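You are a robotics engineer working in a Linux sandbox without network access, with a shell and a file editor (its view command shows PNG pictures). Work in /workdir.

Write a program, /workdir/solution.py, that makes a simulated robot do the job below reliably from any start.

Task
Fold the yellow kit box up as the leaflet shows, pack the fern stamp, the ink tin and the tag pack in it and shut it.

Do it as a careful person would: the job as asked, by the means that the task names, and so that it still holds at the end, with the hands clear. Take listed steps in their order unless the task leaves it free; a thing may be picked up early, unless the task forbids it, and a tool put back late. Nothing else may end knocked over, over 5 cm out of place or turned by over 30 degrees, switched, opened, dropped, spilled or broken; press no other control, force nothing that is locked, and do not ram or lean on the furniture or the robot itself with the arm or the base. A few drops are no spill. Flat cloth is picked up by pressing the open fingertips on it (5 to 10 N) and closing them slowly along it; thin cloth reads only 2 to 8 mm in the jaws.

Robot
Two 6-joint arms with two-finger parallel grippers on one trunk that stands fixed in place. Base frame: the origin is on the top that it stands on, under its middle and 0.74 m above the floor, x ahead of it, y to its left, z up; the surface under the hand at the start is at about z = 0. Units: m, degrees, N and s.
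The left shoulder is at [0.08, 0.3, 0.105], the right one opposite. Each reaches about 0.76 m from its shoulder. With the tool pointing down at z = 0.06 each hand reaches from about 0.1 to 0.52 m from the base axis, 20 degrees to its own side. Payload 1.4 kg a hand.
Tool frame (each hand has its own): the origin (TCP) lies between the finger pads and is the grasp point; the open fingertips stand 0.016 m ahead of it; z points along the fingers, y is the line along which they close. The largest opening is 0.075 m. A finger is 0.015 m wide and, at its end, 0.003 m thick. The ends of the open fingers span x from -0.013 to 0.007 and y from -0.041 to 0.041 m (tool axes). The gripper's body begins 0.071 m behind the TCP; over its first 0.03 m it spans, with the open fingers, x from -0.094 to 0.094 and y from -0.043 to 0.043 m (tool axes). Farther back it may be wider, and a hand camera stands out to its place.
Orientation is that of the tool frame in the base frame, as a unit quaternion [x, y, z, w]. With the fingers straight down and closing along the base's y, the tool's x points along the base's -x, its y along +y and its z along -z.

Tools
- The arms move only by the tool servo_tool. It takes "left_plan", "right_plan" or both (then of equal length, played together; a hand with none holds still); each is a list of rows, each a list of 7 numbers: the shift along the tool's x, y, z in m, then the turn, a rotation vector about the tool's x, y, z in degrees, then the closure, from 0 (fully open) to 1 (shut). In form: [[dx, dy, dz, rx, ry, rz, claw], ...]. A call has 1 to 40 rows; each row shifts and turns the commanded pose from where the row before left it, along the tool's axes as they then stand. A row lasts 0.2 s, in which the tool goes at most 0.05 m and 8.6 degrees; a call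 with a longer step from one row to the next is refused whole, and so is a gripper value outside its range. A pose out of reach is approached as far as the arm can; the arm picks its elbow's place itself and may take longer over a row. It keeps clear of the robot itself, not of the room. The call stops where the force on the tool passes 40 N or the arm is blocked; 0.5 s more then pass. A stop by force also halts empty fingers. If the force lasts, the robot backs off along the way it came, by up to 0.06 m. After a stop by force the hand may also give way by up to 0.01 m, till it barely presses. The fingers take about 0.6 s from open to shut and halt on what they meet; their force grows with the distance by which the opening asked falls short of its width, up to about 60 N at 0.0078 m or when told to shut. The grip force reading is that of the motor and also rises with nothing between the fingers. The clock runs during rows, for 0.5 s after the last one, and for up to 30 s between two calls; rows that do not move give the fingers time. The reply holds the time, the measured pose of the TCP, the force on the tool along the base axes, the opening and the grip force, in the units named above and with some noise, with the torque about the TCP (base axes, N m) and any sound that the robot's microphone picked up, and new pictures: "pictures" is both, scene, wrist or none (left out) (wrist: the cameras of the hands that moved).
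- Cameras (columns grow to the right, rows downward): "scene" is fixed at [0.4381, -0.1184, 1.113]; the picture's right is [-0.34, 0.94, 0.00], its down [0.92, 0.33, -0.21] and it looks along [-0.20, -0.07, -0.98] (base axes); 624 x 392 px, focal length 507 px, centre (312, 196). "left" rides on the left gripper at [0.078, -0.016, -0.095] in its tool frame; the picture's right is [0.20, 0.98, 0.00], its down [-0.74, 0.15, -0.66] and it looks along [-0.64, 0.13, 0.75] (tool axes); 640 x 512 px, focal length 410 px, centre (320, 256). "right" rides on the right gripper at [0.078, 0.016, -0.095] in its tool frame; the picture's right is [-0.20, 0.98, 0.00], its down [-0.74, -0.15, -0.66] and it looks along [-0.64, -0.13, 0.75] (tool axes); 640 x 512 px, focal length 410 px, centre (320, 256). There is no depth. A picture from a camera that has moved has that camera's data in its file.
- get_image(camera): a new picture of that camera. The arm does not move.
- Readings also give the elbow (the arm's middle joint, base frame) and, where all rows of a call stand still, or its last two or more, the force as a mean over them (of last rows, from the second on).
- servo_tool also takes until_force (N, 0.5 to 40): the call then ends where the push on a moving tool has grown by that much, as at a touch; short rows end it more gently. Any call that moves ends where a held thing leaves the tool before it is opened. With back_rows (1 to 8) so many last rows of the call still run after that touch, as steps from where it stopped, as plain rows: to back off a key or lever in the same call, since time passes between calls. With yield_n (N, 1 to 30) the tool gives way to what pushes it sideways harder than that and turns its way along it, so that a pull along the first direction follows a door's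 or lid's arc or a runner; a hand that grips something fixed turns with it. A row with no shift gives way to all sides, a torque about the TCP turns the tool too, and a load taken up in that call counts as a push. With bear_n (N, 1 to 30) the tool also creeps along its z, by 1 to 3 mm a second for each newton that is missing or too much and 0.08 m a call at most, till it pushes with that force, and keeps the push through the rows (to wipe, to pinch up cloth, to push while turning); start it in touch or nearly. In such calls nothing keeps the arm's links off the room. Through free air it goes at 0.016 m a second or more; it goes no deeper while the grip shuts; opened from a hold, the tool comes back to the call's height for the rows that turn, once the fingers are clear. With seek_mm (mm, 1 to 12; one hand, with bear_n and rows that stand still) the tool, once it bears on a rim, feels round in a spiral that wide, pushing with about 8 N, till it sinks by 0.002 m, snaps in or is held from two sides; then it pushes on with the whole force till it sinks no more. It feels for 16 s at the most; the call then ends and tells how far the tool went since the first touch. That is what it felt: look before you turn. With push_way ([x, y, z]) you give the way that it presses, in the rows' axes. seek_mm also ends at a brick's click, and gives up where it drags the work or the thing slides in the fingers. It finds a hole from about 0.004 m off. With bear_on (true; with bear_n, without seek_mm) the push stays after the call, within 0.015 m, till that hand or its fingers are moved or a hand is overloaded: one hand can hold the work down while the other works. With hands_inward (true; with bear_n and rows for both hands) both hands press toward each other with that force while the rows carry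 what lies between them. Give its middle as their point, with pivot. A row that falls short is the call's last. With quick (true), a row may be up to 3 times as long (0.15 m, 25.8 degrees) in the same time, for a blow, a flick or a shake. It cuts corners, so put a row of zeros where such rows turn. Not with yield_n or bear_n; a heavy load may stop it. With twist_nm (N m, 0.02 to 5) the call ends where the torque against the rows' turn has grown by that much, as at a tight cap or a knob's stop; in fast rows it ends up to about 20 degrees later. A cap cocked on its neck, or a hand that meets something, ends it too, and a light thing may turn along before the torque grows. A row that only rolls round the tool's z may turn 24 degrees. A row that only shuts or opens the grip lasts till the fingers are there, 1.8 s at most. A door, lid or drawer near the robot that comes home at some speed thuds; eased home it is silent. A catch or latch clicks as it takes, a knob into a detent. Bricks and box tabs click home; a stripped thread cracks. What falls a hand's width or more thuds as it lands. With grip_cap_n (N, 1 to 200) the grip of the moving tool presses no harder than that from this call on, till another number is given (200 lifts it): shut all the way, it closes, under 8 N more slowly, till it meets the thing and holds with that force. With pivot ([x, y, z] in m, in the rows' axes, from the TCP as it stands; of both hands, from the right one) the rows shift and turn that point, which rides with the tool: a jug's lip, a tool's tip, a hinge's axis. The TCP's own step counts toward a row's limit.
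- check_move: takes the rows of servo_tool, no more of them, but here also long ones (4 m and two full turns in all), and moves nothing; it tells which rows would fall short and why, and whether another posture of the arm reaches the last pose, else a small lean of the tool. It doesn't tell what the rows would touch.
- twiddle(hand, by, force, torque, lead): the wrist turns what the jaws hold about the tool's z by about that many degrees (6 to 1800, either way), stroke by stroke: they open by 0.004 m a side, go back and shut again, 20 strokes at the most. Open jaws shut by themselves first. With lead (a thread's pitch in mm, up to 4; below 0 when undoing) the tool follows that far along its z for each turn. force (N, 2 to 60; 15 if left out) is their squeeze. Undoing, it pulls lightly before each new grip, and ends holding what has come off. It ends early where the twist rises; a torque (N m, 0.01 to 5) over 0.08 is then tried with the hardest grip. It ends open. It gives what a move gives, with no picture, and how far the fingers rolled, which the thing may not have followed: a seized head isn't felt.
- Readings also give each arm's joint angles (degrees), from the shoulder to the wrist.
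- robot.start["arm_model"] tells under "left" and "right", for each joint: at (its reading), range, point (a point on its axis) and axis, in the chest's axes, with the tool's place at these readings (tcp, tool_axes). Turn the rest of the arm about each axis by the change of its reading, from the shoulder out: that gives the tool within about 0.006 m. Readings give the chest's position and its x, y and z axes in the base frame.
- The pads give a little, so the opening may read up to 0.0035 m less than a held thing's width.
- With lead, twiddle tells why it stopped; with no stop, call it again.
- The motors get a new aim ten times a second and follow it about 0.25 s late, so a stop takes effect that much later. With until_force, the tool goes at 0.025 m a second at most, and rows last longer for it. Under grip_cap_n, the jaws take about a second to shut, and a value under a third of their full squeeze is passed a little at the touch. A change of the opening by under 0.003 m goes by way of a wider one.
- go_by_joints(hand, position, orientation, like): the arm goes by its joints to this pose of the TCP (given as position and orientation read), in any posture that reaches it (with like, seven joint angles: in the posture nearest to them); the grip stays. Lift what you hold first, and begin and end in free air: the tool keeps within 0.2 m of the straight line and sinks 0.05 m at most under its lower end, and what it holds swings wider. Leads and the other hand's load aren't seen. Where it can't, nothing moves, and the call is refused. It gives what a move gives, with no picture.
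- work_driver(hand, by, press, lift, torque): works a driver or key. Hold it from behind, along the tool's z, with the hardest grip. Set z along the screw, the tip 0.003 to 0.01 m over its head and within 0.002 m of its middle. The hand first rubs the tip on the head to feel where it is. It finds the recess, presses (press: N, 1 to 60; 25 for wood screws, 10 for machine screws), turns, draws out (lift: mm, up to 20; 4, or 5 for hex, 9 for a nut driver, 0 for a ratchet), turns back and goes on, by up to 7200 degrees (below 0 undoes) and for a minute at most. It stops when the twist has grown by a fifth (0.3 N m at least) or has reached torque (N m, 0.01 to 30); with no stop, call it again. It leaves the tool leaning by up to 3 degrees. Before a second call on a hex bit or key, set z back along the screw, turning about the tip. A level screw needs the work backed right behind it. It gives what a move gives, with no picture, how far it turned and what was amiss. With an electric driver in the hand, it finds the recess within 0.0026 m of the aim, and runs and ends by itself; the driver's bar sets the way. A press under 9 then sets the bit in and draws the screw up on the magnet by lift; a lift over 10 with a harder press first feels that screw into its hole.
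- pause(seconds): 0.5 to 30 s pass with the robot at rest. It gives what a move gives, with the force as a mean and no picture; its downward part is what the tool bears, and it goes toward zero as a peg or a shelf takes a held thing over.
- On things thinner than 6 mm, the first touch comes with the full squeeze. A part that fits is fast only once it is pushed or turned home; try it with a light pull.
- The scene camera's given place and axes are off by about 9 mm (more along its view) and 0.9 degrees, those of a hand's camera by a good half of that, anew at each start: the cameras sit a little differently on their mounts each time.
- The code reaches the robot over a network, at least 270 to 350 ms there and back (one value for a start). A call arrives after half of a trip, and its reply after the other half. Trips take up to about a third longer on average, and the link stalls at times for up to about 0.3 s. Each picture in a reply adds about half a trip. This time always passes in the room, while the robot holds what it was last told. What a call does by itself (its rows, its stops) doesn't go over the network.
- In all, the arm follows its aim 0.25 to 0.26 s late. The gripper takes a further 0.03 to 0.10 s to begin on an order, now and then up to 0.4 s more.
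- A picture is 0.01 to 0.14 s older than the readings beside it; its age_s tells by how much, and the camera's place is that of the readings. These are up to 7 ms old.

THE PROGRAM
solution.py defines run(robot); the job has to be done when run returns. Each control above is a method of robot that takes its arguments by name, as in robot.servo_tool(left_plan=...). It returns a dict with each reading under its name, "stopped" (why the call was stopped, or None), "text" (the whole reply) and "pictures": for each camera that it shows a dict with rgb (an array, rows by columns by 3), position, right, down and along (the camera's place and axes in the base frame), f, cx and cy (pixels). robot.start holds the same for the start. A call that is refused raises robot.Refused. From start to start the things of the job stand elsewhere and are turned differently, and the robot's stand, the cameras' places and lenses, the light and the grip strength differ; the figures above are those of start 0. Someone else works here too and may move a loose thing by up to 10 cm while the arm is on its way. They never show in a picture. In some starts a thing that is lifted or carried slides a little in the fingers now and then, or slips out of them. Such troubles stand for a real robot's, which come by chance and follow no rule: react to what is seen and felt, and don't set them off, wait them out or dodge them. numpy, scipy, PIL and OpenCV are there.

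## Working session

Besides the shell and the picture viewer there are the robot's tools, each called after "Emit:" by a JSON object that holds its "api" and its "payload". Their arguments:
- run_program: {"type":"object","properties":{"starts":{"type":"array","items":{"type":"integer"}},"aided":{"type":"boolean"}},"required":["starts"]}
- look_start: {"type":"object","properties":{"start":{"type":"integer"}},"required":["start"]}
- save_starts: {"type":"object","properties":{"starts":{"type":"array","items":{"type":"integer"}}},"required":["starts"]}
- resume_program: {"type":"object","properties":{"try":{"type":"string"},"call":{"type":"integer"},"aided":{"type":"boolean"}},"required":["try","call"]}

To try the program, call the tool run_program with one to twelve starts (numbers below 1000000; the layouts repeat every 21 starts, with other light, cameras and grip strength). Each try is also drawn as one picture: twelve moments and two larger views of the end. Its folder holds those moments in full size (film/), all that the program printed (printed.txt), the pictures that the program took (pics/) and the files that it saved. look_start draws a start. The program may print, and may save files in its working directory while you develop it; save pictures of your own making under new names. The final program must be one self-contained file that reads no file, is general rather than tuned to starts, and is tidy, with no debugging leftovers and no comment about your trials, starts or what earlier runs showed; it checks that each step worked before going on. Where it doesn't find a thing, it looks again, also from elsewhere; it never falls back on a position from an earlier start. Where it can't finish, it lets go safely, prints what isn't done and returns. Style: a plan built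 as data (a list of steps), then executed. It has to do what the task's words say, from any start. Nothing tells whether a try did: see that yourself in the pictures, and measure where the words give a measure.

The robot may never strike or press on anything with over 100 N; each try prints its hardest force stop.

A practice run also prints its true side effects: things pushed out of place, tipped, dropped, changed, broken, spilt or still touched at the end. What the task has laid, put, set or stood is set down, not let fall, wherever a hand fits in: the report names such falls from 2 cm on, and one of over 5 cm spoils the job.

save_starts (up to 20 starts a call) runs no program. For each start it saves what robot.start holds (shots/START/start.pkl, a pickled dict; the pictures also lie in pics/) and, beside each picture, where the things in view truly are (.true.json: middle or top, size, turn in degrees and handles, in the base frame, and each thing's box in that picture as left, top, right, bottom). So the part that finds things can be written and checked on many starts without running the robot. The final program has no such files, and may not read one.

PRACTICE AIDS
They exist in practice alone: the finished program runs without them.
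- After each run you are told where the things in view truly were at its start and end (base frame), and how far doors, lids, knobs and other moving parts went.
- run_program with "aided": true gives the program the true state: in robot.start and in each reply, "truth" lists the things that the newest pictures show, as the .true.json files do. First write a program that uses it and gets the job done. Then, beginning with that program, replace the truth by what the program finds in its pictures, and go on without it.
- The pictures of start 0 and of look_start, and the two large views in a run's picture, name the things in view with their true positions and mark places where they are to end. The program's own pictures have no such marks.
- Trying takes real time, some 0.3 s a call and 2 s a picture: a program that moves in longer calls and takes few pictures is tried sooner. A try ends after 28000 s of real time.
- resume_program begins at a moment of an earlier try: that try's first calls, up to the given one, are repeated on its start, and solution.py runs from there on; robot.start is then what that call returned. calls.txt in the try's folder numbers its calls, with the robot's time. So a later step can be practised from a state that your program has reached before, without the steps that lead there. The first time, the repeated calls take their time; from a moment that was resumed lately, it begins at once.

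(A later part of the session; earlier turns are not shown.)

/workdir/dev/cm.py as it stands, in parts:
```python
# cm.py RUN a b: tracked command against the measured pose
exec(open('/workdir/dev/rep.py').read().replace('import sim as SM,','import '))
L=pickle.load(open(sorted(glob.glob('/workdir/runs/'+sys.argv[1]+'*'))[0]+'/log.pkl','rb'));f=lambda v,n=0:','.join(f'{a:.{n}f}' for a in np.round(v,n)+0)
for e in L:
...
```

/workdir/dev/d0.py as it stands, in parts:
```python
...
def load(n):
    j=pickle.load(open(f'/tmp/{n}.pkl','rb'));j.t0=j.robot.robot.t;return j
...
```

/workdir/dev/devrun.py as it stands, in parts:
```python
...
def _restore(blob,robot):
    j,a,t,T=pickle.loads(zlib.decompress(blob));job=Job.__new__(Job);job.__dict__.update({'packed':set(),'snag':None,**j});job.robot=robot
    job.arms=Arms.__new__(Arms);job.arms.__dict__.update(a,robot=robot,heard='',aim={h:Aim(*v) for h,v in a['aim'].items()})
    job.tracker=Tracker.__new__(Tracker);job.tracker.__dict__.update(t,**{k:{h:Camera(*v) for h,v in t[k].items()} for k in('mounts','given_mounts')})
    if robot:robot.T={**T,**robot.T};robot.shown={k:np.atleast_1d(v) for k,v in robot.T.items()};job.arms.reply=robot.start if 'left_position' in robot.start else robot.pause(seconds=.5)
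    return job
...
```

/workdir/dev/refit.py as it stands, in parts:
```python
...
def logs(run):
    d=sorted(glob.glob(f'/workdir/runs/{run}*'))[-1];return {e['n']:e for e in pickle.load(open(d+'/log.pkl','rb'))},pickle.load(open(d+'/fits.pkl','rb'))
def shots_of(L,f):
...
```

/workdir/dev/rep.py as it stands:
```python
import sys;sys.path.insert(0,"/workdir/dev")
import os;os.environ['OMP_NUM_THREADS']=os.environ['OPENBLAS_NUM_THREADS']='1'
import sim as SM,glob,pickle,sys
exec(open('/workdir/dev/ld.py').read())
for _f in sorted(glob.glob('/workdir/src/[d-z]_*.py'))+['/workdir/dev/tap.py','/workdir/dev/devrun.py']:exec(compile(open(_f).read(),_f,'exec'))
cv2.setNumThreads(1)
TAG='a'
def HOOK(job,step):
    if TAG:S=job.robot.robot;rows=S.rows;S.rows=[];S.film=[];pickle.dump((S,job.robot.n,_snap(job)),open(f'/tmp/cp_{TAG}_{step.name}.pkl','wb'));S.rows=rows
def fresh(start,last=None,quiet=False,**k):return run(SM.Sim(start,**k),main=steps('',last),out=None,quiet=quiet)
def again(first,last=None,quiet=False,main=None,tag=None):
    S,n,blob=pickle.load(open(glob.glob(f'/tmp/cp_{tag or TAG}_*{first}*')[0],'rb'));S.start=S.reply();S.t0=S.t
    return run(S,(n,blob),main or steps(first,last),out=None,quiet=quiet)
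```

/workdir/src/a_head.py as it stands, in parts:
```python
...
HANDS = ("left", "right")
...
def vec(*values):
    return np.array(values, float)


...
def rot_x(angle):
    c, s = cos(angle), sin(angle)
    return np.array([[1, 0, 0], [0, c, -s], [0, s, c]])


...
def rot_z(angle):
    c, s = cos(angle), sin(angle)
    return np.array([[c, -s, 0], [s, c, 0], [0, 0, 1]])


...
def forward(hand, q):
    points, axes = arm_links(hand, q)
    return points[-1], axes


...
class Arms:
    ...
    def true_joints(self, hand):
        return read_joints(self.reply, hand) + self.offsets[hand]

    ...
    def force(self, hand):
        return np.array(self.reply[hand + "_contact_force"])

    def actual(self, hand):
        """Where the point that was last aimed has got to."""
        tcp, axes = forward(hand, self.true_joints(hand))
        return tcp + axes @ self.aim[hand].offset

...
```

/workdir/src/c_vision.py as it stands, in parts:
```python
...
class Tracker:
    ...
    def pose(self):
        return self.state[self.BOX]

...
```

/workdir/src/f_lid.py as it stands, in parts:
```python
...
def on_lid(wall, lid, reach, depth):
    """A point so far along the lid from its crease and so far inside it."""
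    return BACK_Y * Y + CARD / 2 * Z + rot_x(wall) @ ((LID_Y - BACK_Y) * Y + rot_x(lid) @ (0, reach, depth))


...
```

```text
truly, at the end (base frame, m): yellow kit box middle [0.258, -0.054, 0.002], turned -87.0 degrees; fern stamp middle [0.255, -0.017, 0.012], turned -177.0 degrees; yellow kit box inside top [0.26, -0.054, 0.003], turned -87.0 degrees; ink tin middle [0.289, -0.09, 0.012], turned -86.0 degrees; tag pack middle [0.233, -0.082, 0.012], turned -89.0 degrees; yellow kit box right lid wing middle [0.267, -0.136, 0.077], turned to 88.5 degrees (shut 90.0, open 0.0); yellow kit box lid flap middle [0.206, -0.057, 0.115], turned to 89.8 degrees (shut 90.0, open 0.0); yellow kit box left lid wing middle [0.258, 0.029, 0.077], turned to 87.7 degrees (shut 90.0, open 0.0); yellow t-shirt middle [0.3, 0.184, 0.032], its own corners (two of the hem, then the upper outer ends) [[0.332, 0.162, 0.001], [0.332, 0.182, 0.003], [0.284, 0.274, 0.001], [0.364, 0.122, 0.006]], the middle of its top edge [0.188, 0.15, 0.004], 21% lying open; yellow kit box right side middle [0.262, -0.14, 0.026], turned to 90.6 degrees (shut 90.0, open 0.0); yellow kit box wall top middle [0.185, -0.058, 0.049], turned to 92.0 degrees (shut 90.0, open 0.0); yellow kit box left side middle [0.254, 0.032, 0.026], turned to 89.9 degrees (shut 90.0, open 0.0); yellow kit box lid middle [0.275, -0.053, 0.091], turned to 54.6 degrees (shut 90.0, open 0.0); yellow kit box front wall middle [0.181, -0.058, 0.026], turned to 89.4 degrees (shut 90.0, open 0.0); yellow kit box inner wall middle [0.188, -0.058, 0.026], turned to 87.1 degrees (shut 90.0, open 0.0); yellow kit box left front ear middle [0.182, -0.001, 0.026], turned to 89.6 degrees (shut 90.0, open 0.0)
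truly, parts that move: yellow kit box left front ear turns from 90 (shut) to 0 (open) degrees: -0 at the start, -69.2 to 151.5 on the way, 89.6 at the end; yellow kit box inner wall turns from 90 (shut) to 0 (open) degrees: 0 at the start, -0.6 to 110.9 on the way, 87.1 at the end; yellow kit box wall top turns from 90 (shut) to 0 (open) degrees: -0 at the start, -0 to 102 on the way, 92 at the end; yellow kit box right lid wing turns from 90 (shut) to 0 (open) degrees: 0 at the start, 0 to 113.4 on the way, 88.5 at the end; yellow kit box back wall turns from 90 (shut) to 0 (open) degrees: -0 at the start, -2.1 to 90.5 on the way, 90.5 at the end; yellow kit box right side turns from 90 (shut) to 0 (open) degrees: 0 at the start, 0 to 157 on the way, 90.6 at the end; yellow kit box left side turns from 90 (shut) to 0 (open) degrees: 0 at the start, 0 to 158.1 on the way, 89.9 at the end; yellow kit box right back ear turns from 90 (shut) to 0 (open) degrees: 0 at the start, -65 to 154.8 on the way, 90 at the end

start 16: the program ran to its end; ended at 1401 s after 670 calls; force stops 0; side effects: none; picture: runs/085_start16/film.png
truly, at the start (base frame, m): yellow kit box middle [0.244, -0.143, 0.002], turned -27.0 degrees; fern stamp middle [0.303, -0.438, 0.015], turned 89.0 degrees; yellow kit box inside top [0.245, -0.141, 0.003], turned -27.0 degrees; ink tin middle [0.215, -0.436, 0.015], turned 89.0 degrees; tag pack middle [0.127, -0.434, 0.015], turned 89.0 degrees; orange t-shirt middle [0.274, -0.598, 0.031], its own corners (two of the hem, then the upper outer ends) [[0.243, -0.572, 0.001], [0.243, -0.592, 0.003], [0.291, -0.685, 0.001], [0.211, -0.532, 0.006]], the middle of its top edge [0.386, -0.559, 0.005], 21% lying open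; yellow t-shirt middle [0.25, 0.234, 0.032], its own corners (two of the hem, then the upper outer ends) [[0.282, 0.212, 0.001], [0.282, 0.232, 0.003], [0.234, 0.324, 0.001], [0.314, 0.172, 0.006]], the middle of its top edge [0.139, 0.2, 0.004], 21% lying open; folded teal t-shirt middle [0.025, -0.625, 0.031], turned 91.0 degrees; baren knob middle [0.155, -0.78, 0.017], turned -90.0 degrees; yellow kit box lid flap middle [0.376, 0.112, 0.002], turned to 0.0 degrees (shut 90.0, open 0.0); goods board middle [0.215, -0.436, 0.003], turned 89.0 degrees; yellow kit box left lid wing middle [0.246, 0.08, 0.002], turned to 0.0 degrees (shut 90.0, open 0.0); baren cover middle [0.125, -0.885, 0.011], turned 90.0 degrees; yellow kit box lid middle [0.334, 0.032, 0.002], turned to 0.0 degrees (shut 90.0, open 0.0); yellow kit box right lid wing middle [0.425, -0.012, 0.002], turned to 0.0 degrees (shut 90.0, open 0.0); yellow kit box inner wall middle [0.173, -0.281, 0.002], turned to 0.0 degrees (shut 90.0, open 0.0)
truly, at the end (base frame, m): yellow kit box middle [0.198, -0.104, 0.002], turned -90.0 degrees; fern stamp middle [0.201, -0.064, 0.012], turned 91.0 degrees; ink tin middle [0.233, -0.14, 0.012], turned -92.0 degrees; tag pack middle [0.176, -0.13, 0.012], turned -89.0 degrees; yellow kit box right lid wing middle [0.203, -0.187, 0.076], turned to 87.2 degrees (shut 90.0, open 0.0); yellow kit box left lid wing middle [0.202, -0.022, 0.076], turned to 87.2 degrees (shut 90.0, open 0.0); yellow kit box lid flap middle [0.148, -0.105, 0.111], turned to 101.5 degrees (shut 90.0, open 0.0); yellow kit box right side middle [0.199, -0.191, 0.026], turned to 89.4 degrees (shut 90.0, open 0.0); yellow kit box lid middle [0.215, -0.104, 0.089], turned to 55.7 degrees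 (shut 90.0, open 0.0); yellow kit box left side middle [0.198, -0.018, 0.026], turned to 89.4 degrees (shut 90.0, open 0.0); yellow kit box wall top middle [0.125, -0.105, 0.049], turned to 92.6 degrees (shut 90.0, open 0.0); yellow kit box right back ear middle [0.272, -0.164, 0.026], turned to 90.0 degrees (shut 90.0, open 0.0); yellow t-shirt middle [0.25, 0.234, 0.032], its own corners (two of the hem, then the upper outer ends) [[0.282, 0.212, 0.001], [0.282, 0.232, 0.003], [0.234, 0.324, 0.001], [0.314, 0.172, 0.006]], the middle of its top edge [0.139, 0.2, 0.004], 21% lying open; yellow kit box inner wall middle [0.129, -0.105, 0.026], turned to 86.6 degrees (shut 90.0, open 0.0); yellow kit box left back ear middle [0.271, -0.044, 0.026], turned to 90.5 degrees (shut 90.0, open 0.0); yellow kit box front wall middle [0.122, -0.105, 0.026], turned to 89.4 degrees (shut 90.0, open 0.0)
truly, parts that move: yellow kit box lid flap turns from 90 (shut) to 0 (open) degrees: 0 at the start, 0 to 172 on the way, 101.5 at the end; yellow kit box left lid wing turns from 90 (shut) to 0 (open) degrees: 0 at the start, 0 to 114.8 on the way, 87.2 at the end; yellow kit box lid turns from 90 (shut) to 0 (open) degrees: 0 at the start, -1.6 to 55.7 on the way, 55.7 at the end; yellow kit box right lid wing turns from 90 (shut) to 0 (open) degrees: 0 at the start, 0 to 115.5 on the way, 87.2 at the end; yellow kit box inner wall turns from 90 (shut) to 0 (open) degrees: 0 at the start, -0.6 to 111.6 on the way, 86.6 at the end; yellow kit box right front ear turns from 90 (shut) to 0 (open) degrees: -0 at the start, -41.3 to 153.5 on the way, 89.6 at the end; yellow kit box back wall turns from 90 (shut) to 0 (open) degrees: -0 at the start, -1.4 to 90.5 on the way, 90.5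 at the end; yellow kit box left side turns from 90 (shut) to 0 (open) degrees: -0 at the start, -0 to 153 on the way, 89.4 at the end

start 17: the program ran to its end; ended at 1431 s after 667 calls; force stops 0; side effects: none; picture: runs/085_start17/film.png
truly, at the start (base frame, m): yellow kit box middle [0.221, -0.155, 0.002], turned -9.0 degrees; fern stamp middle [0.306, -0.429, 0.015], turned 92.0 degrees; yellow kit box inside top [0.222, -0.154, 0.003], turned -9.0 degrees; ink tin middle [0.218, -0.433, 0.015], turned 92.0 degrees; tag pack middle [0.13, -0.436, 0.015], turned 92.0 degrees; orange t-shirt middle [0.273, -0.599, 0.03], its own corners (two of the hem, then the upper outer ends) [[0.243, -0.572, 0.001], [0.243, -0.592, 0.003], [0.291, -0.685, 0.001], [0.211, -0.532, 0.006]], the middle of its top edge [0.386, -0.558, 0.005], 21% lying open; yellow t-shirt middle [0.25, 0.234, 0.032], its own corners (two of the hem, then the upper outer ends) [[0.282, 0.212, 0.001], [0.282, 0.232, 0.003], [0.234, 0.324, 0.001], [0.314, 0.172, 0.006]], the middle of its top edge [0.139, 0.2, 0.004], 21% lying open; folded teal t-shirt middle [0.025, -0.625, 0.031], turned 91.0 degrees; baren knob middle [0.155, -0.78, 0.017], turned -90.0 degrees; folded teal t-shirt middle [0.015, -0.629, 0.01], turned 89.0 degrees; goods board middle [0.218, -0.433, 0.003], turned 92.0 degrees; yellow kit box lid flap middle [0.267, 0.128, 0.002], turned to 0.0 degrees (shut 90.0, open 0.0); yellow kit box right lid wing middle [0.352, 0.025, 0.002], turned to 0.0 degrees (shut 90.0, open 0.0); yellow kit box lid middle [0.252, 0.038, 0.002], turned to 0.0 degrees (shut 90.0, open 0.0); yellow kit box inner wall middle [0.197, -0.309, 0.002], turned to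 0.0 degrees (shut 90.0, open 0.0); yellow kit box wall top middle [0.201, -0.282, 0.002], turned to -0.0 degrees (shut 90.0, open 0.0)
truly, at the end (base frame, m): yellow kit box middle [0.195, -0.032, 0.002], turned -100.0 degrees; fern stamp middle [0.201, 0.008, 0.012], turned 170.0 degrees; yellow kit box inside top [0.196, -0.033, 0.003], turned -100.0 degrees; ink tin middle [0.224, -0.076, 0.012], turned -104.0 degrees; tag pack middle [0.164, -0.057, 0.012], turned -101.0 degrees; yellow kit box right side middle [0.18, -0.118, 0.026], turned to 89.3 degrees (shut 90.0, open 0.0); yellow t-shirt middle [0.25, 0.234, 0.032], its own corners (two of the hem, then the upper outer ends) [[0.282, 0.212, 0.001], [0.282, 0.232, 0.003], [0.234, 0.324, 0.001], [0.314, 0.172, 0.006]], the middle of its top edge [0.139, 0.2, 0.004], 21% lying open; yellow kit box right lid wing middle [0.309, -0.144, 0.108], turned to 61.5 degrees (shut 90.0, open 0.0); yellow kit box right back ear middle [0.256, -0.103, 0.026], turned to 91.5 degrees (shut 90.0, open 0.0); yellow kit box left side middle [0.209, 0.053, 0.026], turned to 90.4 degrees (shut 90.0, open 0.0); yellow kit box left lid wing middle [0.338, 0.034, 0.108], turned to 67.7 degrees (shut 90.0, open 0.0); yellow kit box wall top middle [0.122, -0.02, 0.049], turned to 91.5 degrees (shut 90.0, open 0.0); yellow kit box left front ear middle [0.132, 0.036, 0.025], turned to 89.6 degrees (shut 90.0, open 0.0); yellow kit box inner wall middle [0.126, -0.021, 0.026], turned to 87.7 degrees (shut 90.0, open 0.0); yellow kit box front wall middle [0.119, -0.02, 0.026], turned to 89.4 degrees (shut 90.0, open 0.0); yellow kit box lid flap middle [0.35, -0.058, 0.169], turned to 96.3 degrees (shut 90.0, open 0.0)
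truly, parts that move: yellow kit box lid flap turns from 90 (shut) to 0 (open) degrees: 0 at the start, 0 to 164 on the way, 96.3 at the end; yellow kit box right lid wing turns from 90 (shut) to 0 (open) degrees: 0 at the start, 0 to 106.8 on the way, 61.5 at the end; yellow kit box lid turns from 90 (shut) to 0 (open) degrees: 0 at the start, -1.6 to 45.5 on the way, 20.9 at the end; yellow kit box inner wall turns from 90 (shut) to 0 (open) degrees: 0 at the start, -0.4 to 110.6 on the way, 87.7 at the end; yellow kit box wall top turns from 90 (shut) to 0 (open) degrees: -0 at the start, -0 to 104.2 on the way, 91.5 at the end; yellow kit box left lid wing turns from 90 (shut) to 0 (open) degrees: 0 at the start, 0 to 115.2 on the way, 67.7 at the end; yellow kit box back wall turns from 90 (shut) to 0 (open) degrees: -0 at the start, -2.1 to 90.6 on the way, 42.7 at the end; yellow kit box left back ear turns from 90 (shut) to 0 (open) degrees: 0 at the start, -41.7 to 155.2 on the way, 90.1 at the end

start 18: the program ran to its end; ended at 1226 s after 588 calls; force stops 0; side effects: none; picture: runs/085_start18/film.png
truly, at the start (base frame, m): yellow kit box middle [0.235, -0.193, 0.002], turned 1.0 degrees; fern stamp middle [0.339, -0.434, 0.015], turned 91.0 degrees; yellow kit box inside top [0.235, -0.191, 0.003], turned 1.0 degrees; ink tin middle [0.251, -0.435, 0.015], turned 91.0 degrees; tag pack middle [0.163, -0.436, 0.015], turned 91.0 degrees; orange t-shirt middle [0.274, -0.597, 0.031], its own corners (two of the hem, then the upper outer ends) [[0.243, -0.572, 0.001], [0.243, -0.592, 0.003], [0.291, -0.685, 0.001], [0.211, -0.532, 0.006]], the middle of its top edge [0.387, -0.559, 0.004], 21% lying open; baren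 knob middle [0.155, -0.78, 0.017], turned -90.0 degrees; folded teal t-shirt middle [0.025, -0.625, 0.031], turned 91.0 degrees; yellow t-shirt middle [0.25, 0.234, 0.032], its own corners (two of the hem, then the upper outer ends) [[0.282, 0.212, 0.001], [0.282, 0.232, 0.003], [0.234, 0.324, 0.001], [0.314, 0.172, 0.006]], the middle of its top edge [0.139, 0.2, 0.004], 21% lying open; folded teal t-shirt middle [0.015, -0.629, 0.01], turned 89.0 degrees; goods board middle [0.251, -0.435, 0.003], turned 91.0 degrees; baren cover middle [0.125, -0.885, 0.011], turned 90.0 degrees; yellow kit box lid flap middle [0.231, 0.094, 0.002], turned to 0.0 degrees (shut 90.0, open 0.0); yellow kit box inner wall middle [0.236, -0.348, 0.002], turned to 0.0 degrees (shut 90.0, open 0.0); yellow kit box right lid wing middle [0.333, 0.007, 0.002], turned to 0.0 degrees (shut 90.0, open 0.0); yellow kit box wall top middle [0.236, -0.321, 0.002], turned to -0.0 degrees (shut 90.0, open 0.0)
truly, at the end (base frame, m): yellow kit box middle [0.236, -0.044, 0.002], turned -94.0 degrees; fern stamp middle [0.241, -0.007, 0.012], turned 86.0 degrees; yellow kit box inside top [0.238, -0.044, 0.003], turned -94.0 degrees; ink tin middle [0.266, -0.076, 0.012], turned 85.0 degrees; tag pack middle [0.207, -0.081, 0.012], turned -95.0 degrees; yellow t-shirt middle [0.25, 0.234, 0.032], its own corners (two of the hem, then the upper outer ends) [[0.282, 0.212, 0.001], [0.282, 0.232, 0.003], [0.234, 0.324, 0.001], [0.314, 0.172, 0.006]], the middle of its top edge [0.139, 0.2, 0.004], 21% lying open; yellow kit box right front ear middle [0.159, -0.095, 0.026], turned to 89.6 degrees (shut 90.0, open 0.0); yellow kit box right side middle [0.23, -0.13, 0.026], turned to 89.5 degrees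 (shut 90.0, open 0.0); yellow kit box wall top middle [0.163, -0.038, 0.049], turned to 92.9 degrees (shut 90.0, open 0.0); yellow kit box left side middle [0.243, 0.042, 0.026], turned to 91.2 degrees (shut 90.0, open 0.0); yellow kit box inner wall middle [0.167, -0.038, 0.026], turned to 86.2 degrees (shut 90.0, open 0.0); yellow kit box front wall middle [0.16, -0.038, 0.026], turned to 89.4 degrees (shut 90.0, open 0.0); yellow kit box left front ear middle [0.168, 0.019, 0.025], turned to 89.6 degrees (shut 90.0, open 0.0); yellow kit box right back ear middle [0.305, -0.109, 0.026], turned to 89.3 degrees (shut 90.0, open 0.0); yellow kit box right lid wing middle [0.363, -0.144, 0.107], turned to 63.7 degrees (shut 90.0, open 0.0); yellow kit box left lid wing middle [0.377, 0.035, 0.107], turned to 67.2 degrees (shut 90.0, open 0.0)
truly, parts that move: yellow kit box lid flap turns from 90 (shut) to 0 (open) degrees: 0 at the start, 0 to 151.6 on the way, 88.6 at the end; yellow kit box inner wall turns from 90 (shut) to 0 (open) degrees: 0 at the start, -0.4 to 112.4 on the way, 86.2 at the end; yellow kit box right lid wing turns from 90 (shut) to 0 (open) degrees: 0 at the start, 0 to 110.6 on the way, 63.7 at the end; yellow kit box wall top turns from 90 (shut) to 0 (open) degrees: -0 at the start, -0 to 104 on the way, 92.9 at the end; yellow kit box back wall turns from 90 (shut) to 0 (open) degrees: -0 at the start, -2 to 90.6 on the way, 42 at the end; yellow kit box left back ear turns from 90 (shut) to 0 (open) degrees: 0 at the start, -69 to 159.2 on the way, 92 at the end; yellow kit box left side turns from 90 (shut) to 0 (open) degrees: 0 at the start, 0 to 158.1 on the way, 91.2 at the end; yellow kit box right back ear turns from 90 (shut)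 to 0 (open) degrees: 0 at the start, -72.7 to 153.6 on the way, 89.3 at the end

start 20: the program ran to its end; ended at 1363 s after 667 calls; force stops 0; side effects: none; picture: runs/085_start20/film.png
truly, at the start (base frame, m): yellow kit box middle [0.318, -0.191, 0.002], turned 4.0 degrees; fern stamp middle [0.339, -0.431, 0.015], turned 95.0 degrees; yellow kit box inside top [0.318, -0.19, 0.003], turned 4.0 degrees; ink tin middle [0.251, -0.438, 0.015], turned 95.0 degrees; tag pack middle [0.163, -0.446, 0.015], turned 95.0 degrees; orange t-shirt middle [0.275, -0.594, 0.032], its own corners (two of the hem, then the upper outer ends) [[0.243, -0.572, 0.001], [0.243, -0.592, 0.003], [0.291, -0.684, 0.001], [0.211, -0.532, 0.006]], the middle of its top edge [0.386, -0.56, 0.004], 21% lying open; folded teal t-shirt middle [0.025, -0.625, 0.031], turned 91.0 degrees; yellow t-shirt middle [0.25, 0.234, 0.032], its own corners (two of the hem, then the upper outer ends) [[0.282, 0.212, 0.001], [0.282, 0.232, 0.003], [0.234, 0.324, 0.001], [0.314, 0.172, 0.006]], the middle of its top edge [0.139, 0.2, 0.004], 21% lying open; goods board middle [0.251, -0.438, 0.003], turned 95.0 degrees; yellow kit box lid flap middle [0.3, 0.095, 0.002], turned to 0.0 degrees (shut 90.0, open 0.0); yellow kit box left front ear middle [0.215, -0.301, 0.002], turned to -0.0 degrees (shut 90.0, open 0.0); yellow kit box inner wall middle [0.328, -0.346, 0.002], turned to 0.0 degrees (shut 90.0, open 0.0); yellow kit box right lid wing middle [0.405, 0.014, 0.002], turned to 0.0 degrees (shut 90.0, open 0.0); yellow kit box wall top middle [0.326, -0.319, 0.002], turned to -0.0 degrees (shut 90.0, open 0.0); yellow kit box lid middle [0.306, 0.005, 0.002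], turned to 0.0 degrees (shut 90.0, open 0.0); yellow kit box front wall middle [0.325, -0.292, 0.002], turned to -0.0 degrees (shut 90.0, open 0.0)
truly, at the end (base frame, m): yellow kit box middle [0.236, -0.054, 0.002], turned -90.0 degrees; fern stamp middle [0.243, -0.014, 0.012], turned 179.0 degrees; yellow kit box inside top [0.238, -0.054, 0.003], turned -90.0 degrees; ink tin middle [0.271, -0.087, 0.012], turned -91.0 degrees; tag pack middle [0.214, -0.09, 0.012], turned -91.0 degrees; yellow t-shirt middle [0.25, 0.234, 0.032], its own corners (two of the hem, then the upper outer ends) [[0.282, 0.212, 0.001], [0.282, 0.232, 0.003], [0.234, 0.324, 0.001], [0.314, 0.172, 0.006]], the middle of its top edge [0.139, 0.2, 0.004], 21% lying open; yellow kit box right side middle [0.236, -0.14, 0.026], turned to 91.2 degrees (shut 90.0, open 0.0); yellow kit box wall top middle [0.163, -0.054, 0.05], turned to 91.0 degrees (shut 90.0, open 0.0); yellow kit box left side middle [0.237, 0.032, 0.026], turned to 90.5 degrees (shut 90.0, open 0.0); yellow kit box front wall middle [0.16, -0.054, 0.026], turned to 89.4 degrees (shut 90.0, open 0.0); yellow kit box inner wall middle [0.167, -0.054, 0.026], turned to 88.1 degrees (shut 90.0, open 0.0); yellow kit box left front ear middle [0.163, 0.004, 0.025], turned to 89.6 degrees (shut 90.0, open 0.0); yellow kit box left lid wing middle [0.373, 0.036, 0.106], turned to 61.6 degrees (shut 90.0, open 0.0); yellow kit box right back ear middle [0.31, -0.113, 0.025], turned to 87.6 degrees (shut 90.0, open 0.0); yellow kit box right lid wing middle [0.372, -0.146, 0.106], turned to 61.0 degrees (shut 90.0, open 0.0); yellow kit box left back ear middle [0.31, 0.005, 0.025], turned to 90.1 degrees (shut 90.0, open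 0.0)
truly, parts that move: yellow kit box lid flap turns from 90 (shut) to 0 (open) degrees: 0 at the start, 0 to 172 on the way, 101.4 at the end; yellow kit box left front ear turns from 90 (shut) to 0 (open) degrees: -0 at the start, -27.9 to 148.7 on the way, 89.6 at the end; yellow kit box inner wall turns from 90 (shut) to 0 (open) degrees: 0 at the start, -0.8 to 110.8 on the way, 88.1 at the end; yellow kit box right lid wing turns from 90 (shut) to 0 (open) degrees: 0 at the start, 0 to 106 on the way, 61 at the end; yellow kit box wall top turns from 90 (shut) to 0 (open) degrees: -0 at the start, -0.5 to 103.1 on the way, 91 at the end; yellow kit box lid turns from 90 (shut) to 0 (open) degrees: 0 at the start, -1.5 to 41.1 on the way, 18.5 at the end; yellow kit box front wall turns from 90 (shut) to 0 (open) degrees: -0 at the start, -0.1 to 91.4 on the way, 89.4 at the end; yellow kit box back wall turns from 90 (shut) to 0 (open) degrees: -0 at the start, -1.6 to 90.6 on the way, 41.3 at the end
```

```bash
cd /workdir; ./s 085
```

```text
runs/085_start1: @94 turn the box to face the robot [14m] @109 end t=243.9 
      1 tug 1 parted True
runs/085_start11: @571 tuck the wings in [29m] @628 end t=1310.2 
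      1 fold the right side up: stopped in row 7 (left hand): the arm was blocked (hand on something outside); the commanded pose is now the measured one
      2 tuck the wings in: the box is not where it was
      1 NOT DONE tuck the wings in
runs/085_start13: @574 tuck the wings in [29m] @632 end t=1306.4 
      3 tuck the wings in: the box is not where it was
      1 NOT DONE tuck the wings in
runs/085_start15: @725 tuck the wings in [36m] @782 end t=1554.4 
      1 crease the left wing: the edge slips off the fingers
      2 pack the tag pack: it is not in the hand
      1 tuck the wings in: stopped in row 10 (left hand): the arm was blocked (forearm on something outside); the commanded pose is now the measured one
      1 tuck the wings in: stopped in row 11 (left hand): the arm was blocked (forearm on something outside); the commanded pose is now the measured one
      2 tuck the wings in: stopped in row 12 (left hand): the arm was blocked (forearm on something outside); the commanded pose is now the measured one
      1 NOT DONE tuck the wings in
runs/085_start16: @603 tuck the wings in [32m] @670 end t=1398.9 
      1 tuck the wings in: the left arm cannot go where it should
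      2 tuck the wings in: the right arm cannot go where it should
      1 NOT DONE tuck the wings in
runs/085_start17: @606 tuck the wings in [32m] @667 end t=1429.3 
      1 crease the left wing: the edge slips off the fingers
      2 tuck the wings in: the box is not where it was
      1 NOT DONE tuck the wings in
runs/085_start18: @530 tuck the wings in [28m] @588 end t=1224.6 
      3 tuck the wings in: the box is not where it was
      1 NOT DONE tuck the wings in
runs/085_start20: @611 tuck the wings in [31m] @667 end t=1361.1 
      1 pack the fern stamp: it is not in the hand
      3 tuck the wings in: the box is not where it was
      1 NOT DONE tuck the wings in
runs/085_start5: @58 free the flap from the cloth [4m] @167 end t=398.1 
      1 tug 1 parted False
      1 tug 0 parted False
      1 tug 1 parted False
      1 tug 0 parted False
      1 NOT DONE free the flap from the cloth
runs/085_start7: @547 pack the tag pack [28m] @674 end t=1287.9 
      5 pack the tag pack: the right arm cannot go where it should
      1 NOT DONE pack the tag pack
runs/085_start8: @56 free the flap from the cloth [4m] @171 end t=398.9 
      1 tug 1 parted False
      1 tug 0 parted False
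      1 tug 1 parted False
      1 tug 0 parted False
      1 NOT DONE free the flap from the cloth
runs/085_start9: @115 turn the box to face the robot [23m] @129 end t=290.9 
      1 tug 1 parted False
      1 tug 0 parted True
```

```bash
cd /workdir; sed -n '1,12p;/^def lid_folds/,$p' src/f_lid.py | awk '!s[$0]++ || $0==""' ; for s in 11 18 20; do echo == $s; awk '/tuck the wings in \[/,0' runs/085_start$s/out.txt | sed -E 's/(stamp|tin|pack)=[^ ]+ //g' | cut -c1-150 | head -11; done
```

```text
# ---------------------------------------------------------------- the lid

LID_SHAPES = [{"back wall": a, "lid": b} for a in range(0, 91, 6) for b in range(max(0, a - 54), min(a + 19, 100), 6)]


def fold_flap(job, attempt):
    away = hold_down(job, "left", (-33, 162), rot_x(18) @ lean(-X, 35), -X, 0, 22)
    hinge = Hinge(job, "right", ("flap",), FLAP_Y * Y, Y, FLAP_DEPTH, X, 25, 10)
    hinge.lift_edge(15)     # in line with the holding hand, or the box would turn
    hinge._replace(crease=vec(45, FLAP_Y, 0), aside=30).fold(154 + 4 * attempt, 5.5)
def lid_folds(job):
    return vec(job.folds["back wall"], job.folds["lid"])


def inspect_lid(job, wall, lid, wings=None):
    job.inspect({"back wall": wall, "lid": lid, **{hand + " wing": wings for hand in HANDS if wings}}, [LID_SHAPES])


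def raise_back_wall(job, attempt):
    """Rub the lid's side up till a finger fits behind it, and push it near the back wall, so that this wall gives."""
    arms, hand = job.arms, "right"

    def at(folds, gap, behind=-5, squeeze=0, push=0):
        return job.aim(on_lid(*folds, 45, -behind) + (WING_X + gap) * X, lean(X, np.interp(sum(folds), (30, 80), (52, 42))),
                       -Y, force=rot_x(sum(folds)) @ (-squeeze, 0, push))

    arms.swing({hand: at(lid_folds(job), 50).but(70 * Z)})
    away = hold_down(job, "left", (-22, -22), lean(-Y, 26), -Y, 64, 20)
    job.glance(hand)
    for squeeze in (5, 6.5, 8):
        start = lid_folds(job)
        if start[0] < 15:
            arms.move({hand: at(start, 22)})
            arms.settle([hand], 2)
            arms.move({hand: [at(start, 6)] + [at(start + (rise, 0), 4, -5, squeeze, min(1.5, rise / 8))
                                              for rise in range(0, 61, 10)]}, step=7)
            arms.wait(3)
            arms.move({hand: [at(start + (45, 0), 8), at(start + (40, 0), 55)]}, step=12)
            job.glance(hand, ["back wall"])
    start = lid_folds(job)
    if start[0] < 15:
        raise Failure("the lid slips off the fingers")
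    end = vec(90, max(start[1] + 6, 20 + 3 * attempt))
    arms.move({hand: [at(start, 40, 20), at(start, 14, 20)]})
    arms.settle([hand], 2)
    arms.move({hand: [at(start, -16, 20)] + [at(folds, -16, np.interp(folds[0], (30, 80), (18, 8)), push=1.5)
                                             for folds in [*np.linspace(start, (90, start[1] + 4), 8), end]]}, step=7)
    arms.wait(4)
    arms.move({hand: [at(end * share, -16, 16) for share in (.85, .7, .55)] + [at(.5 * end, 55, 16)]}, step=12)
    arms.move(away)
    job.stand_back(["left"])
    inspect_lid(job, 50, max(start[1], 8))


def tuck_wings(job, attempt):
    """Draw the lid down between the backs of the fingers, which press its wings in; their spring then holds it."""
    arms = job.arms

    def beside(folds, drag=0, gap=0, effort=1):
        slope, aims = sum(folds), {}
        tilt = rot_x(np.clip(slope - 38, 5, 55))
        point = on_lid(*folds, np.interp(slope, (65, 95), (112, 103)), 0) - tilt @ (18 * Z) - drag * Y
        press = np.interp(slope, (62, 80, 115, 148), (0, 3, 3, 1))
        for hand in HANDS:
            out = SIGN[hand] * X
            aims[hand] = job.aim(point + (WING_X + 3 + gap) * out, tilt @ lean(out, 15), -Y,
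                                 force=-effort * (7 * out + press * Z))
        return aims

    def follow(*stages, step=25):
        arms.move({hand: [stage[hand] for stage in stages] for hand in HANDS}, step)

    arms.swing(beside(lid_folds(job), 0, 60, 0))
    for hand in HANDS:
        job.glance(hand)
    upright = vec(90, start[1] + 4)
    way = [*np.linspace(start, upright, 6)[1:], *np.linspace(upright, (90, 58), 6)[1:]]
    drags = 0, 0, 0, 0, 3, 22, 40, 50, 55, 55       # the box is dragged along, which keeps its back wall up
    follow(beside(start, 0, 30, 0))
    arms.settle(HANDS, 2)
    follow(beside(start, 0, 4, 0), beside(start, 0, 0, .8), step=6)
    follow(*map(beside, way, drags), step=7)
    arms.wait(3)
    job.tracker.expect_pose(10, vec(*job.point(-drags[-1] * Y)[:2], job.tracker.pose[2]))
    follow(*[beside((90, 57), 0, gap, 0) for gap in (2, 50)], beside((50, 0), 130, 60, 0), step=12)
    inspect_lid(job, 87, 58, 87)


def shut_lid(job, attempt):
    """One finger presses the lid down while the other curls the flap in behind the front wall."""

    def on_top(wall, lid, opening, rise=0, press=0, thrust=0, reach=93):
        return job.aim(on_lid(wall, lid, reach, -CARD / 2) + rise * Z, rot_x(9) @ lean(X, 20), X, opening, Y,
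                       vec(0, -thrust, -press))

    start, wide, narrow = lid_folds(job), 68, 46 - 3 * attempt
    arms.swing({hand: on_top(*start, wide, 75)})
    arms.move({hand: on_top(*start, wide, 12)})
    ready = max(70, sum(start) - 90)
    arms.move({hand: [on_top(*start, wide, 0, 1, .5), on_top(90, max(50, sum(start) - 88), wide, 0, 2.5, 1.2),
                      on_top(90, ready, wide, 0, 4, .7), *[on_top(90, ready + 1, narrow, 0, 4, .3)] * 3,
                      on_top(90, 80, narrow, 0, 5, .3)]}, step=6)
    blocked = arms.actual(hand)[2] > on_top(90, 76, narrow).point[2]
    arms.move({hand: [on_top(90, 80, narrow + 8), on_top(90, 80, narrow + 8, 45)]}, step=12)
    if not blocked:
        arms.move({hand: on_top(90, 80, 0, 25, reach=122)})
        arms.move({hand: [on_top(90, lid, 0, 0, press, 1, 122) for lid, press in ((80, 0), (86, 3), (90, 4.5))]}, step=7)
        arms.wait(6)
        arms.move({hand: [on_top(90, 90, 0, rise, reach=122) for rise in (0, 70)]}, step=12)
    arms.move({hand: arms.aim[hand].but(job.axes @ (0, 60, 20))})
    inspect_lid(job, 89, 75 if blocked else 90)
== 11
== @571 tuck the wings in [29m]
   @573 see1 0.66 11.0,-8.0,-0.1
   @574 see1 0.75 9.5,-10.8,-0.9
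#577 follow t1202 lF-1,8,1 w0 rF-1,-6,0 w0  box=293,-42,2,-87,0 BW=40 LLW=89 RLW=90  
#578 follow t1211 lF0,6,1 w0 rF3,-6,2 w0  box=251,-49,2,-88,0 BW=91 LLW=97 L=41 RLW=70  
#579 follow t1213 lF0,5,0 w0 rF2,-5,4 w0  box=235,-42,2,-90,0 LLW=112 RLW=64  
#581 follow t1221 lF-2,0,-1 w0 rF-1,0,0 w0  box=236,-43,2,-92,0 BW=42 LLW=65 L=20 RLW=62  
#584 inspect t0  RS=89  
   @586 see3 0.92 13.9,-5.0,-1.1 BW~51(42) L~9(20) LLW~75(65) RLW~78(62)
   @588 see1 0.42 13.9,-5.0,-1.1 BW~51(42) L~9(20) LLW~75(65) RLW~78(62)
tuck the wings in: the box is not where it was
== 18
== @530 tuck the wings in [28m]
   @532 see1 0.82 6.5,1.6,1.0 L~4(0)
   @533 see1 0.71 7.1,-3.9,-0.3 L~5(0)
#537 follow t1132 lF1,6,1 w0 rF-2,-8,-2 w0  box=291,-52,2,-91,0 LLW=90 RLW=92  
#538 follow t1141 lF2,5,2 w0 rF1,-6,3 w0  box=252,-52,2,-91,0 BW=90 LLW=94 L=41 RLW=82  
#539 follow t1143 lF0,3,0 w0 rF1,-5,5 w0  box=236,-42,2,-92,0 LLW=116 RLW=78  
#540 tuck_wings t1146  RLW=76  
#541 follow t1151 lF-2,1,-1 w0 rF-2,0,-1 w0  box=236,-44,2,-94,0 BW=42 LLW=67 L=19 RLW=64  
#544 inspect t0  RS=90  
   @546 see3 0.93 12.0,1.4,-0.0 BW~42 L~19 LLW~69 RLW~68(64)
   @548 see1 0.74 10.2,4.4,0.7 RLW~67(64)
== 20
== @611 tuck the wings in [31m]
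   @613 see1 0.82 6.8,2.9,2.1 LF~111(102)
   @614 see1 0.52 5.9,3.6,1.0 LF~111(102)
#619 follow t1267 lF-1,8,1 w0 rF2,-7,0 w0  box=292,-55,2,-91,0 BW=41 LLW=88 L=1 RLW=92  
#620 follow t1276 lF2,7,3 w0 rF2,-8,3 w0  box=250,-53,2,-90,0 BW=90 LLW=84 L=41 RBE=90 RLW=84  
#621 follow t1278 lF2,11,7 w0 rF4,-12,6 w0  box=240,-54,2,-91,1  
#622 tuck_wings t1282  RLW=86  
#623 follow t1286 lF-1,0,0 w0 rF0,0,-1 w0  box=236,-54,2,-90,0 BW=41 LLW=62 L=18 RBE=88 RLW=61  
#626 inspect t0   
   @628 see3 0.89 12.8,3.0,0.8 BW~40 L~20 LF~111(101) LLW~63 RLW~65(61)
   @630 see1 0.36 12.8,3.0,0.8 LF~111(101) RLW~65(61)
```

```bash
cd /workdir; sed -n '/^def on_lid/,/^def lid_folds/p' src/f_lid.py; grep -n -i "wing" src/b_model.py; cat > /tmp/k4.py <<'E'
exec(open('/workdir/dev/rep.py').read().replace('import sim as SM,','import '))
f=lambda v:','.join(f'{a:.0f}' for a in np.round(v)+0)
for run in sys.argv[1:]:
  k=0
  for e in pickle.load(open(glob.glob(f'/workdir/runs/{run}')[0]+'/log.pkl','rb')):
    if e['tag']=='follow':
        k+=1
        if k in(1,5) or k>4:continue
        j=_restore(e['keep'],None);A=j.arms;A.reply=e['r'];T=e['T'];b=T['box']
        if k==2:g=vec(*(j.tracker.pose[:2]-b[:2]),0)
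        B=rot_z(b[3]);O=vec(b[0],b[1],0)+g;R=rot_x(T['BW']+T['L']);o=f"{run[9:]} #{e['n']}"
        for h in HANDS:
            a=((A.actual(h)-O)@B-on_lid(T['BW'],T['L'],0,0))@R;ax=R.T@B.T@forward(h,A.true_joints(h))[1]
            o+=f" |{f(a)} z {f(ax[:,2]*57.3)} y {f(ax[:,1]*57.3)} F {f(A.force(h)@B@R)}"
        print(o,f([T[k] for k in('BW','L','LLW','RLW')]))
E
python3 /tmp/k4.py 085_start{11,13,15,16,17,18,20}
```

```text
def on_lid(wall, lid, reach, depth):
    """A point so far along the lid from its crease and so far inside it."""
    return BACK_Y * Y + CARD / 2 * Z + rot_x(wall) @ ((LID_Y - BACK_Y) * Y + rot_x(lid) @ (0, reach, depth))


def lid_folds(job):
9:WING_X, WING_DEPTH = 81.7, 40
32:        "lid": Panel("back wall", (0, LID_Y), (1, 0), mirrored((WING_X, LID_Y), (WING_X, FLAP_Y))),
44:        panels[name + " wing"] = Panel("lid", (sign * WING_X, 0), (0, -sign), placed(
45:            (WING_X, 130.5), (93, 134.3), (104.4, 145.6), (114.3, 159.8), (121.7, 176), (121.7, 246),
46:            (WING_X, 261.5)))
11 #577 |-82,102,-13 z 19,-28,-46 y -54,-11,-15 F -8,0,1 |82,101,-12 z -17,-28,-47 y -55,10,14 F 6,-1,0 40,1,89,90
11 #578 |-88,85,5 z 14,-54,-11 y -53,-17,15 F -6,1,-1 |78,94,-6 z -17,-54,-11 y -52,19,-15 F 6,-1,-3 91,41,97,70
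11 #579 |-74,81,33 z 14,-55,-11 y -52,-17,18 F -5,0,0 |78,92,-4 z -19,-52,-14 y -50,23,-16 F 5,2,-4 90,42,112,64
13 #582 |-79,97,-9 z 19,-25,-48 y -54,-10,-17 F -7,0,-1 |83,103,-3 z -17,-26,-48 y -55,10,14 F 6,1,0 38,1,89,88
13 #583 |-82,98,1 z 20,-53,-10 y -51,-22,13 F -6,1,-3 |82,102,16 z -12,-55,-12 y -52,15,-19 F 7,0,-2 90,42,66,102
13 #584 |-78,99,-2 z 25,-51,-9 y -48,-26,16 F -5,2,-5 |69,101,42 z -10,-56,-9 y -51,12,-23 F 5,0,1 90,46,54,110
15 #731 |-82,99,-16 z 21,-24,-47 y -53,-12,-18 F -7,2,-2 |81,101,-14 z -18,-28,-47 y -55,10,14 F 7,0,1 42,0,90,92
15 #732 |-81,92,-4 z 17,-52,-19 y -52,-21,13 F -7,1,-3 |87,96,-2 z -13,-52,-20 y -52,19,-16 F 8,2,-2 90,35,91,99
15 #733 |-81,89,-5 z 15,-55,-6 y -51,-16,20 F -7,2,-3 |84,93,7 z -14,-55,-5 y -52,15,-20 F 7,1,-1 90,52,88,107
16 #611 |-84,107,-13 z 18,-26,-48 y -54,-9,-16 F -6,0,0 |83,99,-3 z -18,-26,-48 y -54,11,15 F 6,-2,1 39,0,90,88
16 #612 |-81,92,-8 z 18,-53,-13 y -51,-21,16 F -6,1,-4 |82,84,13 z -14,-55,-10 y -52,17,-16 F 6,-2,0 90,41,74,105
16 #613 |-80,92,-7 z 19,-51,-17 y -48,-24,19 F -6,3,-7 |70,84,33 z -14,-54,-13 y -51,17,-19 F 5,0,0 90,41,73,116
17 #628 |-81,110,-13 z 19,-26,-47 y -54,-10,-16 F -7,1,0 |86,98,-8 z -17,-27,-48 y -55,10,14 F 7,2,0 41,-1,87,90
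17 #629 |-84,94,-1 z 12,-54,-13 y -52,-16,17 F -6,1,-2 |86,90,-9 z -17,-53,-12 y -52,20,-14 F 7,0,-4 90,41,97,76
17 #630 |-69,87,27 z 12,-55,-13 y -51,-16,20 F -6,1,-1 |85,89,-8 z -20,-51,-16 y -50,24,-15 F 8,2,-3 90,41,114,73
18 #537 |-89,98,-15 z 19,-26,-47 y -54,-13,-15 F -6,2,0 |76,102,-13 z -16,-32,-45 y -55,9,13 F 8,-2,0 41,0,90,92
18 #538 |-86,87,5 z 13,-54,-13 y -52,-17,16 F -5,0,-3 |81,90,-6 z -17,-53,-14 y -51,21,-15 F 6,2,-3 90,41,94,82
18 #539 |-69,81,35 z 15,-54,-12 y -51,-18,18 F -3,1,0 |82,88,-4 z -20,-51,-17 y -49,25,-17 F 5,3,-4 90,41,116,78
20 #619 |-84,101,-11 z 19,-28,-46 y -54,-13,-14 F -8,0,2 |77,103,-15 z -17,-33,-44 y -55,9,14 F 7,2,-1 41,1,88,92
20 #620 |-81,92,-2 z 14,-54,-13 y -52,-17,16 F -7,1,-3 |87,86,-4 z -16,-54,-13 y -52,19,-14 F 8,1,-4 90,41,84,84
20 #621 |-83,95,-2 z 12,-53,-18 y -50,-18,21 F -11,4,-6 |88,86,-5 z -15,-52,-18 y -51,21,-17 F 12,2,-7 90,41,84,85
```

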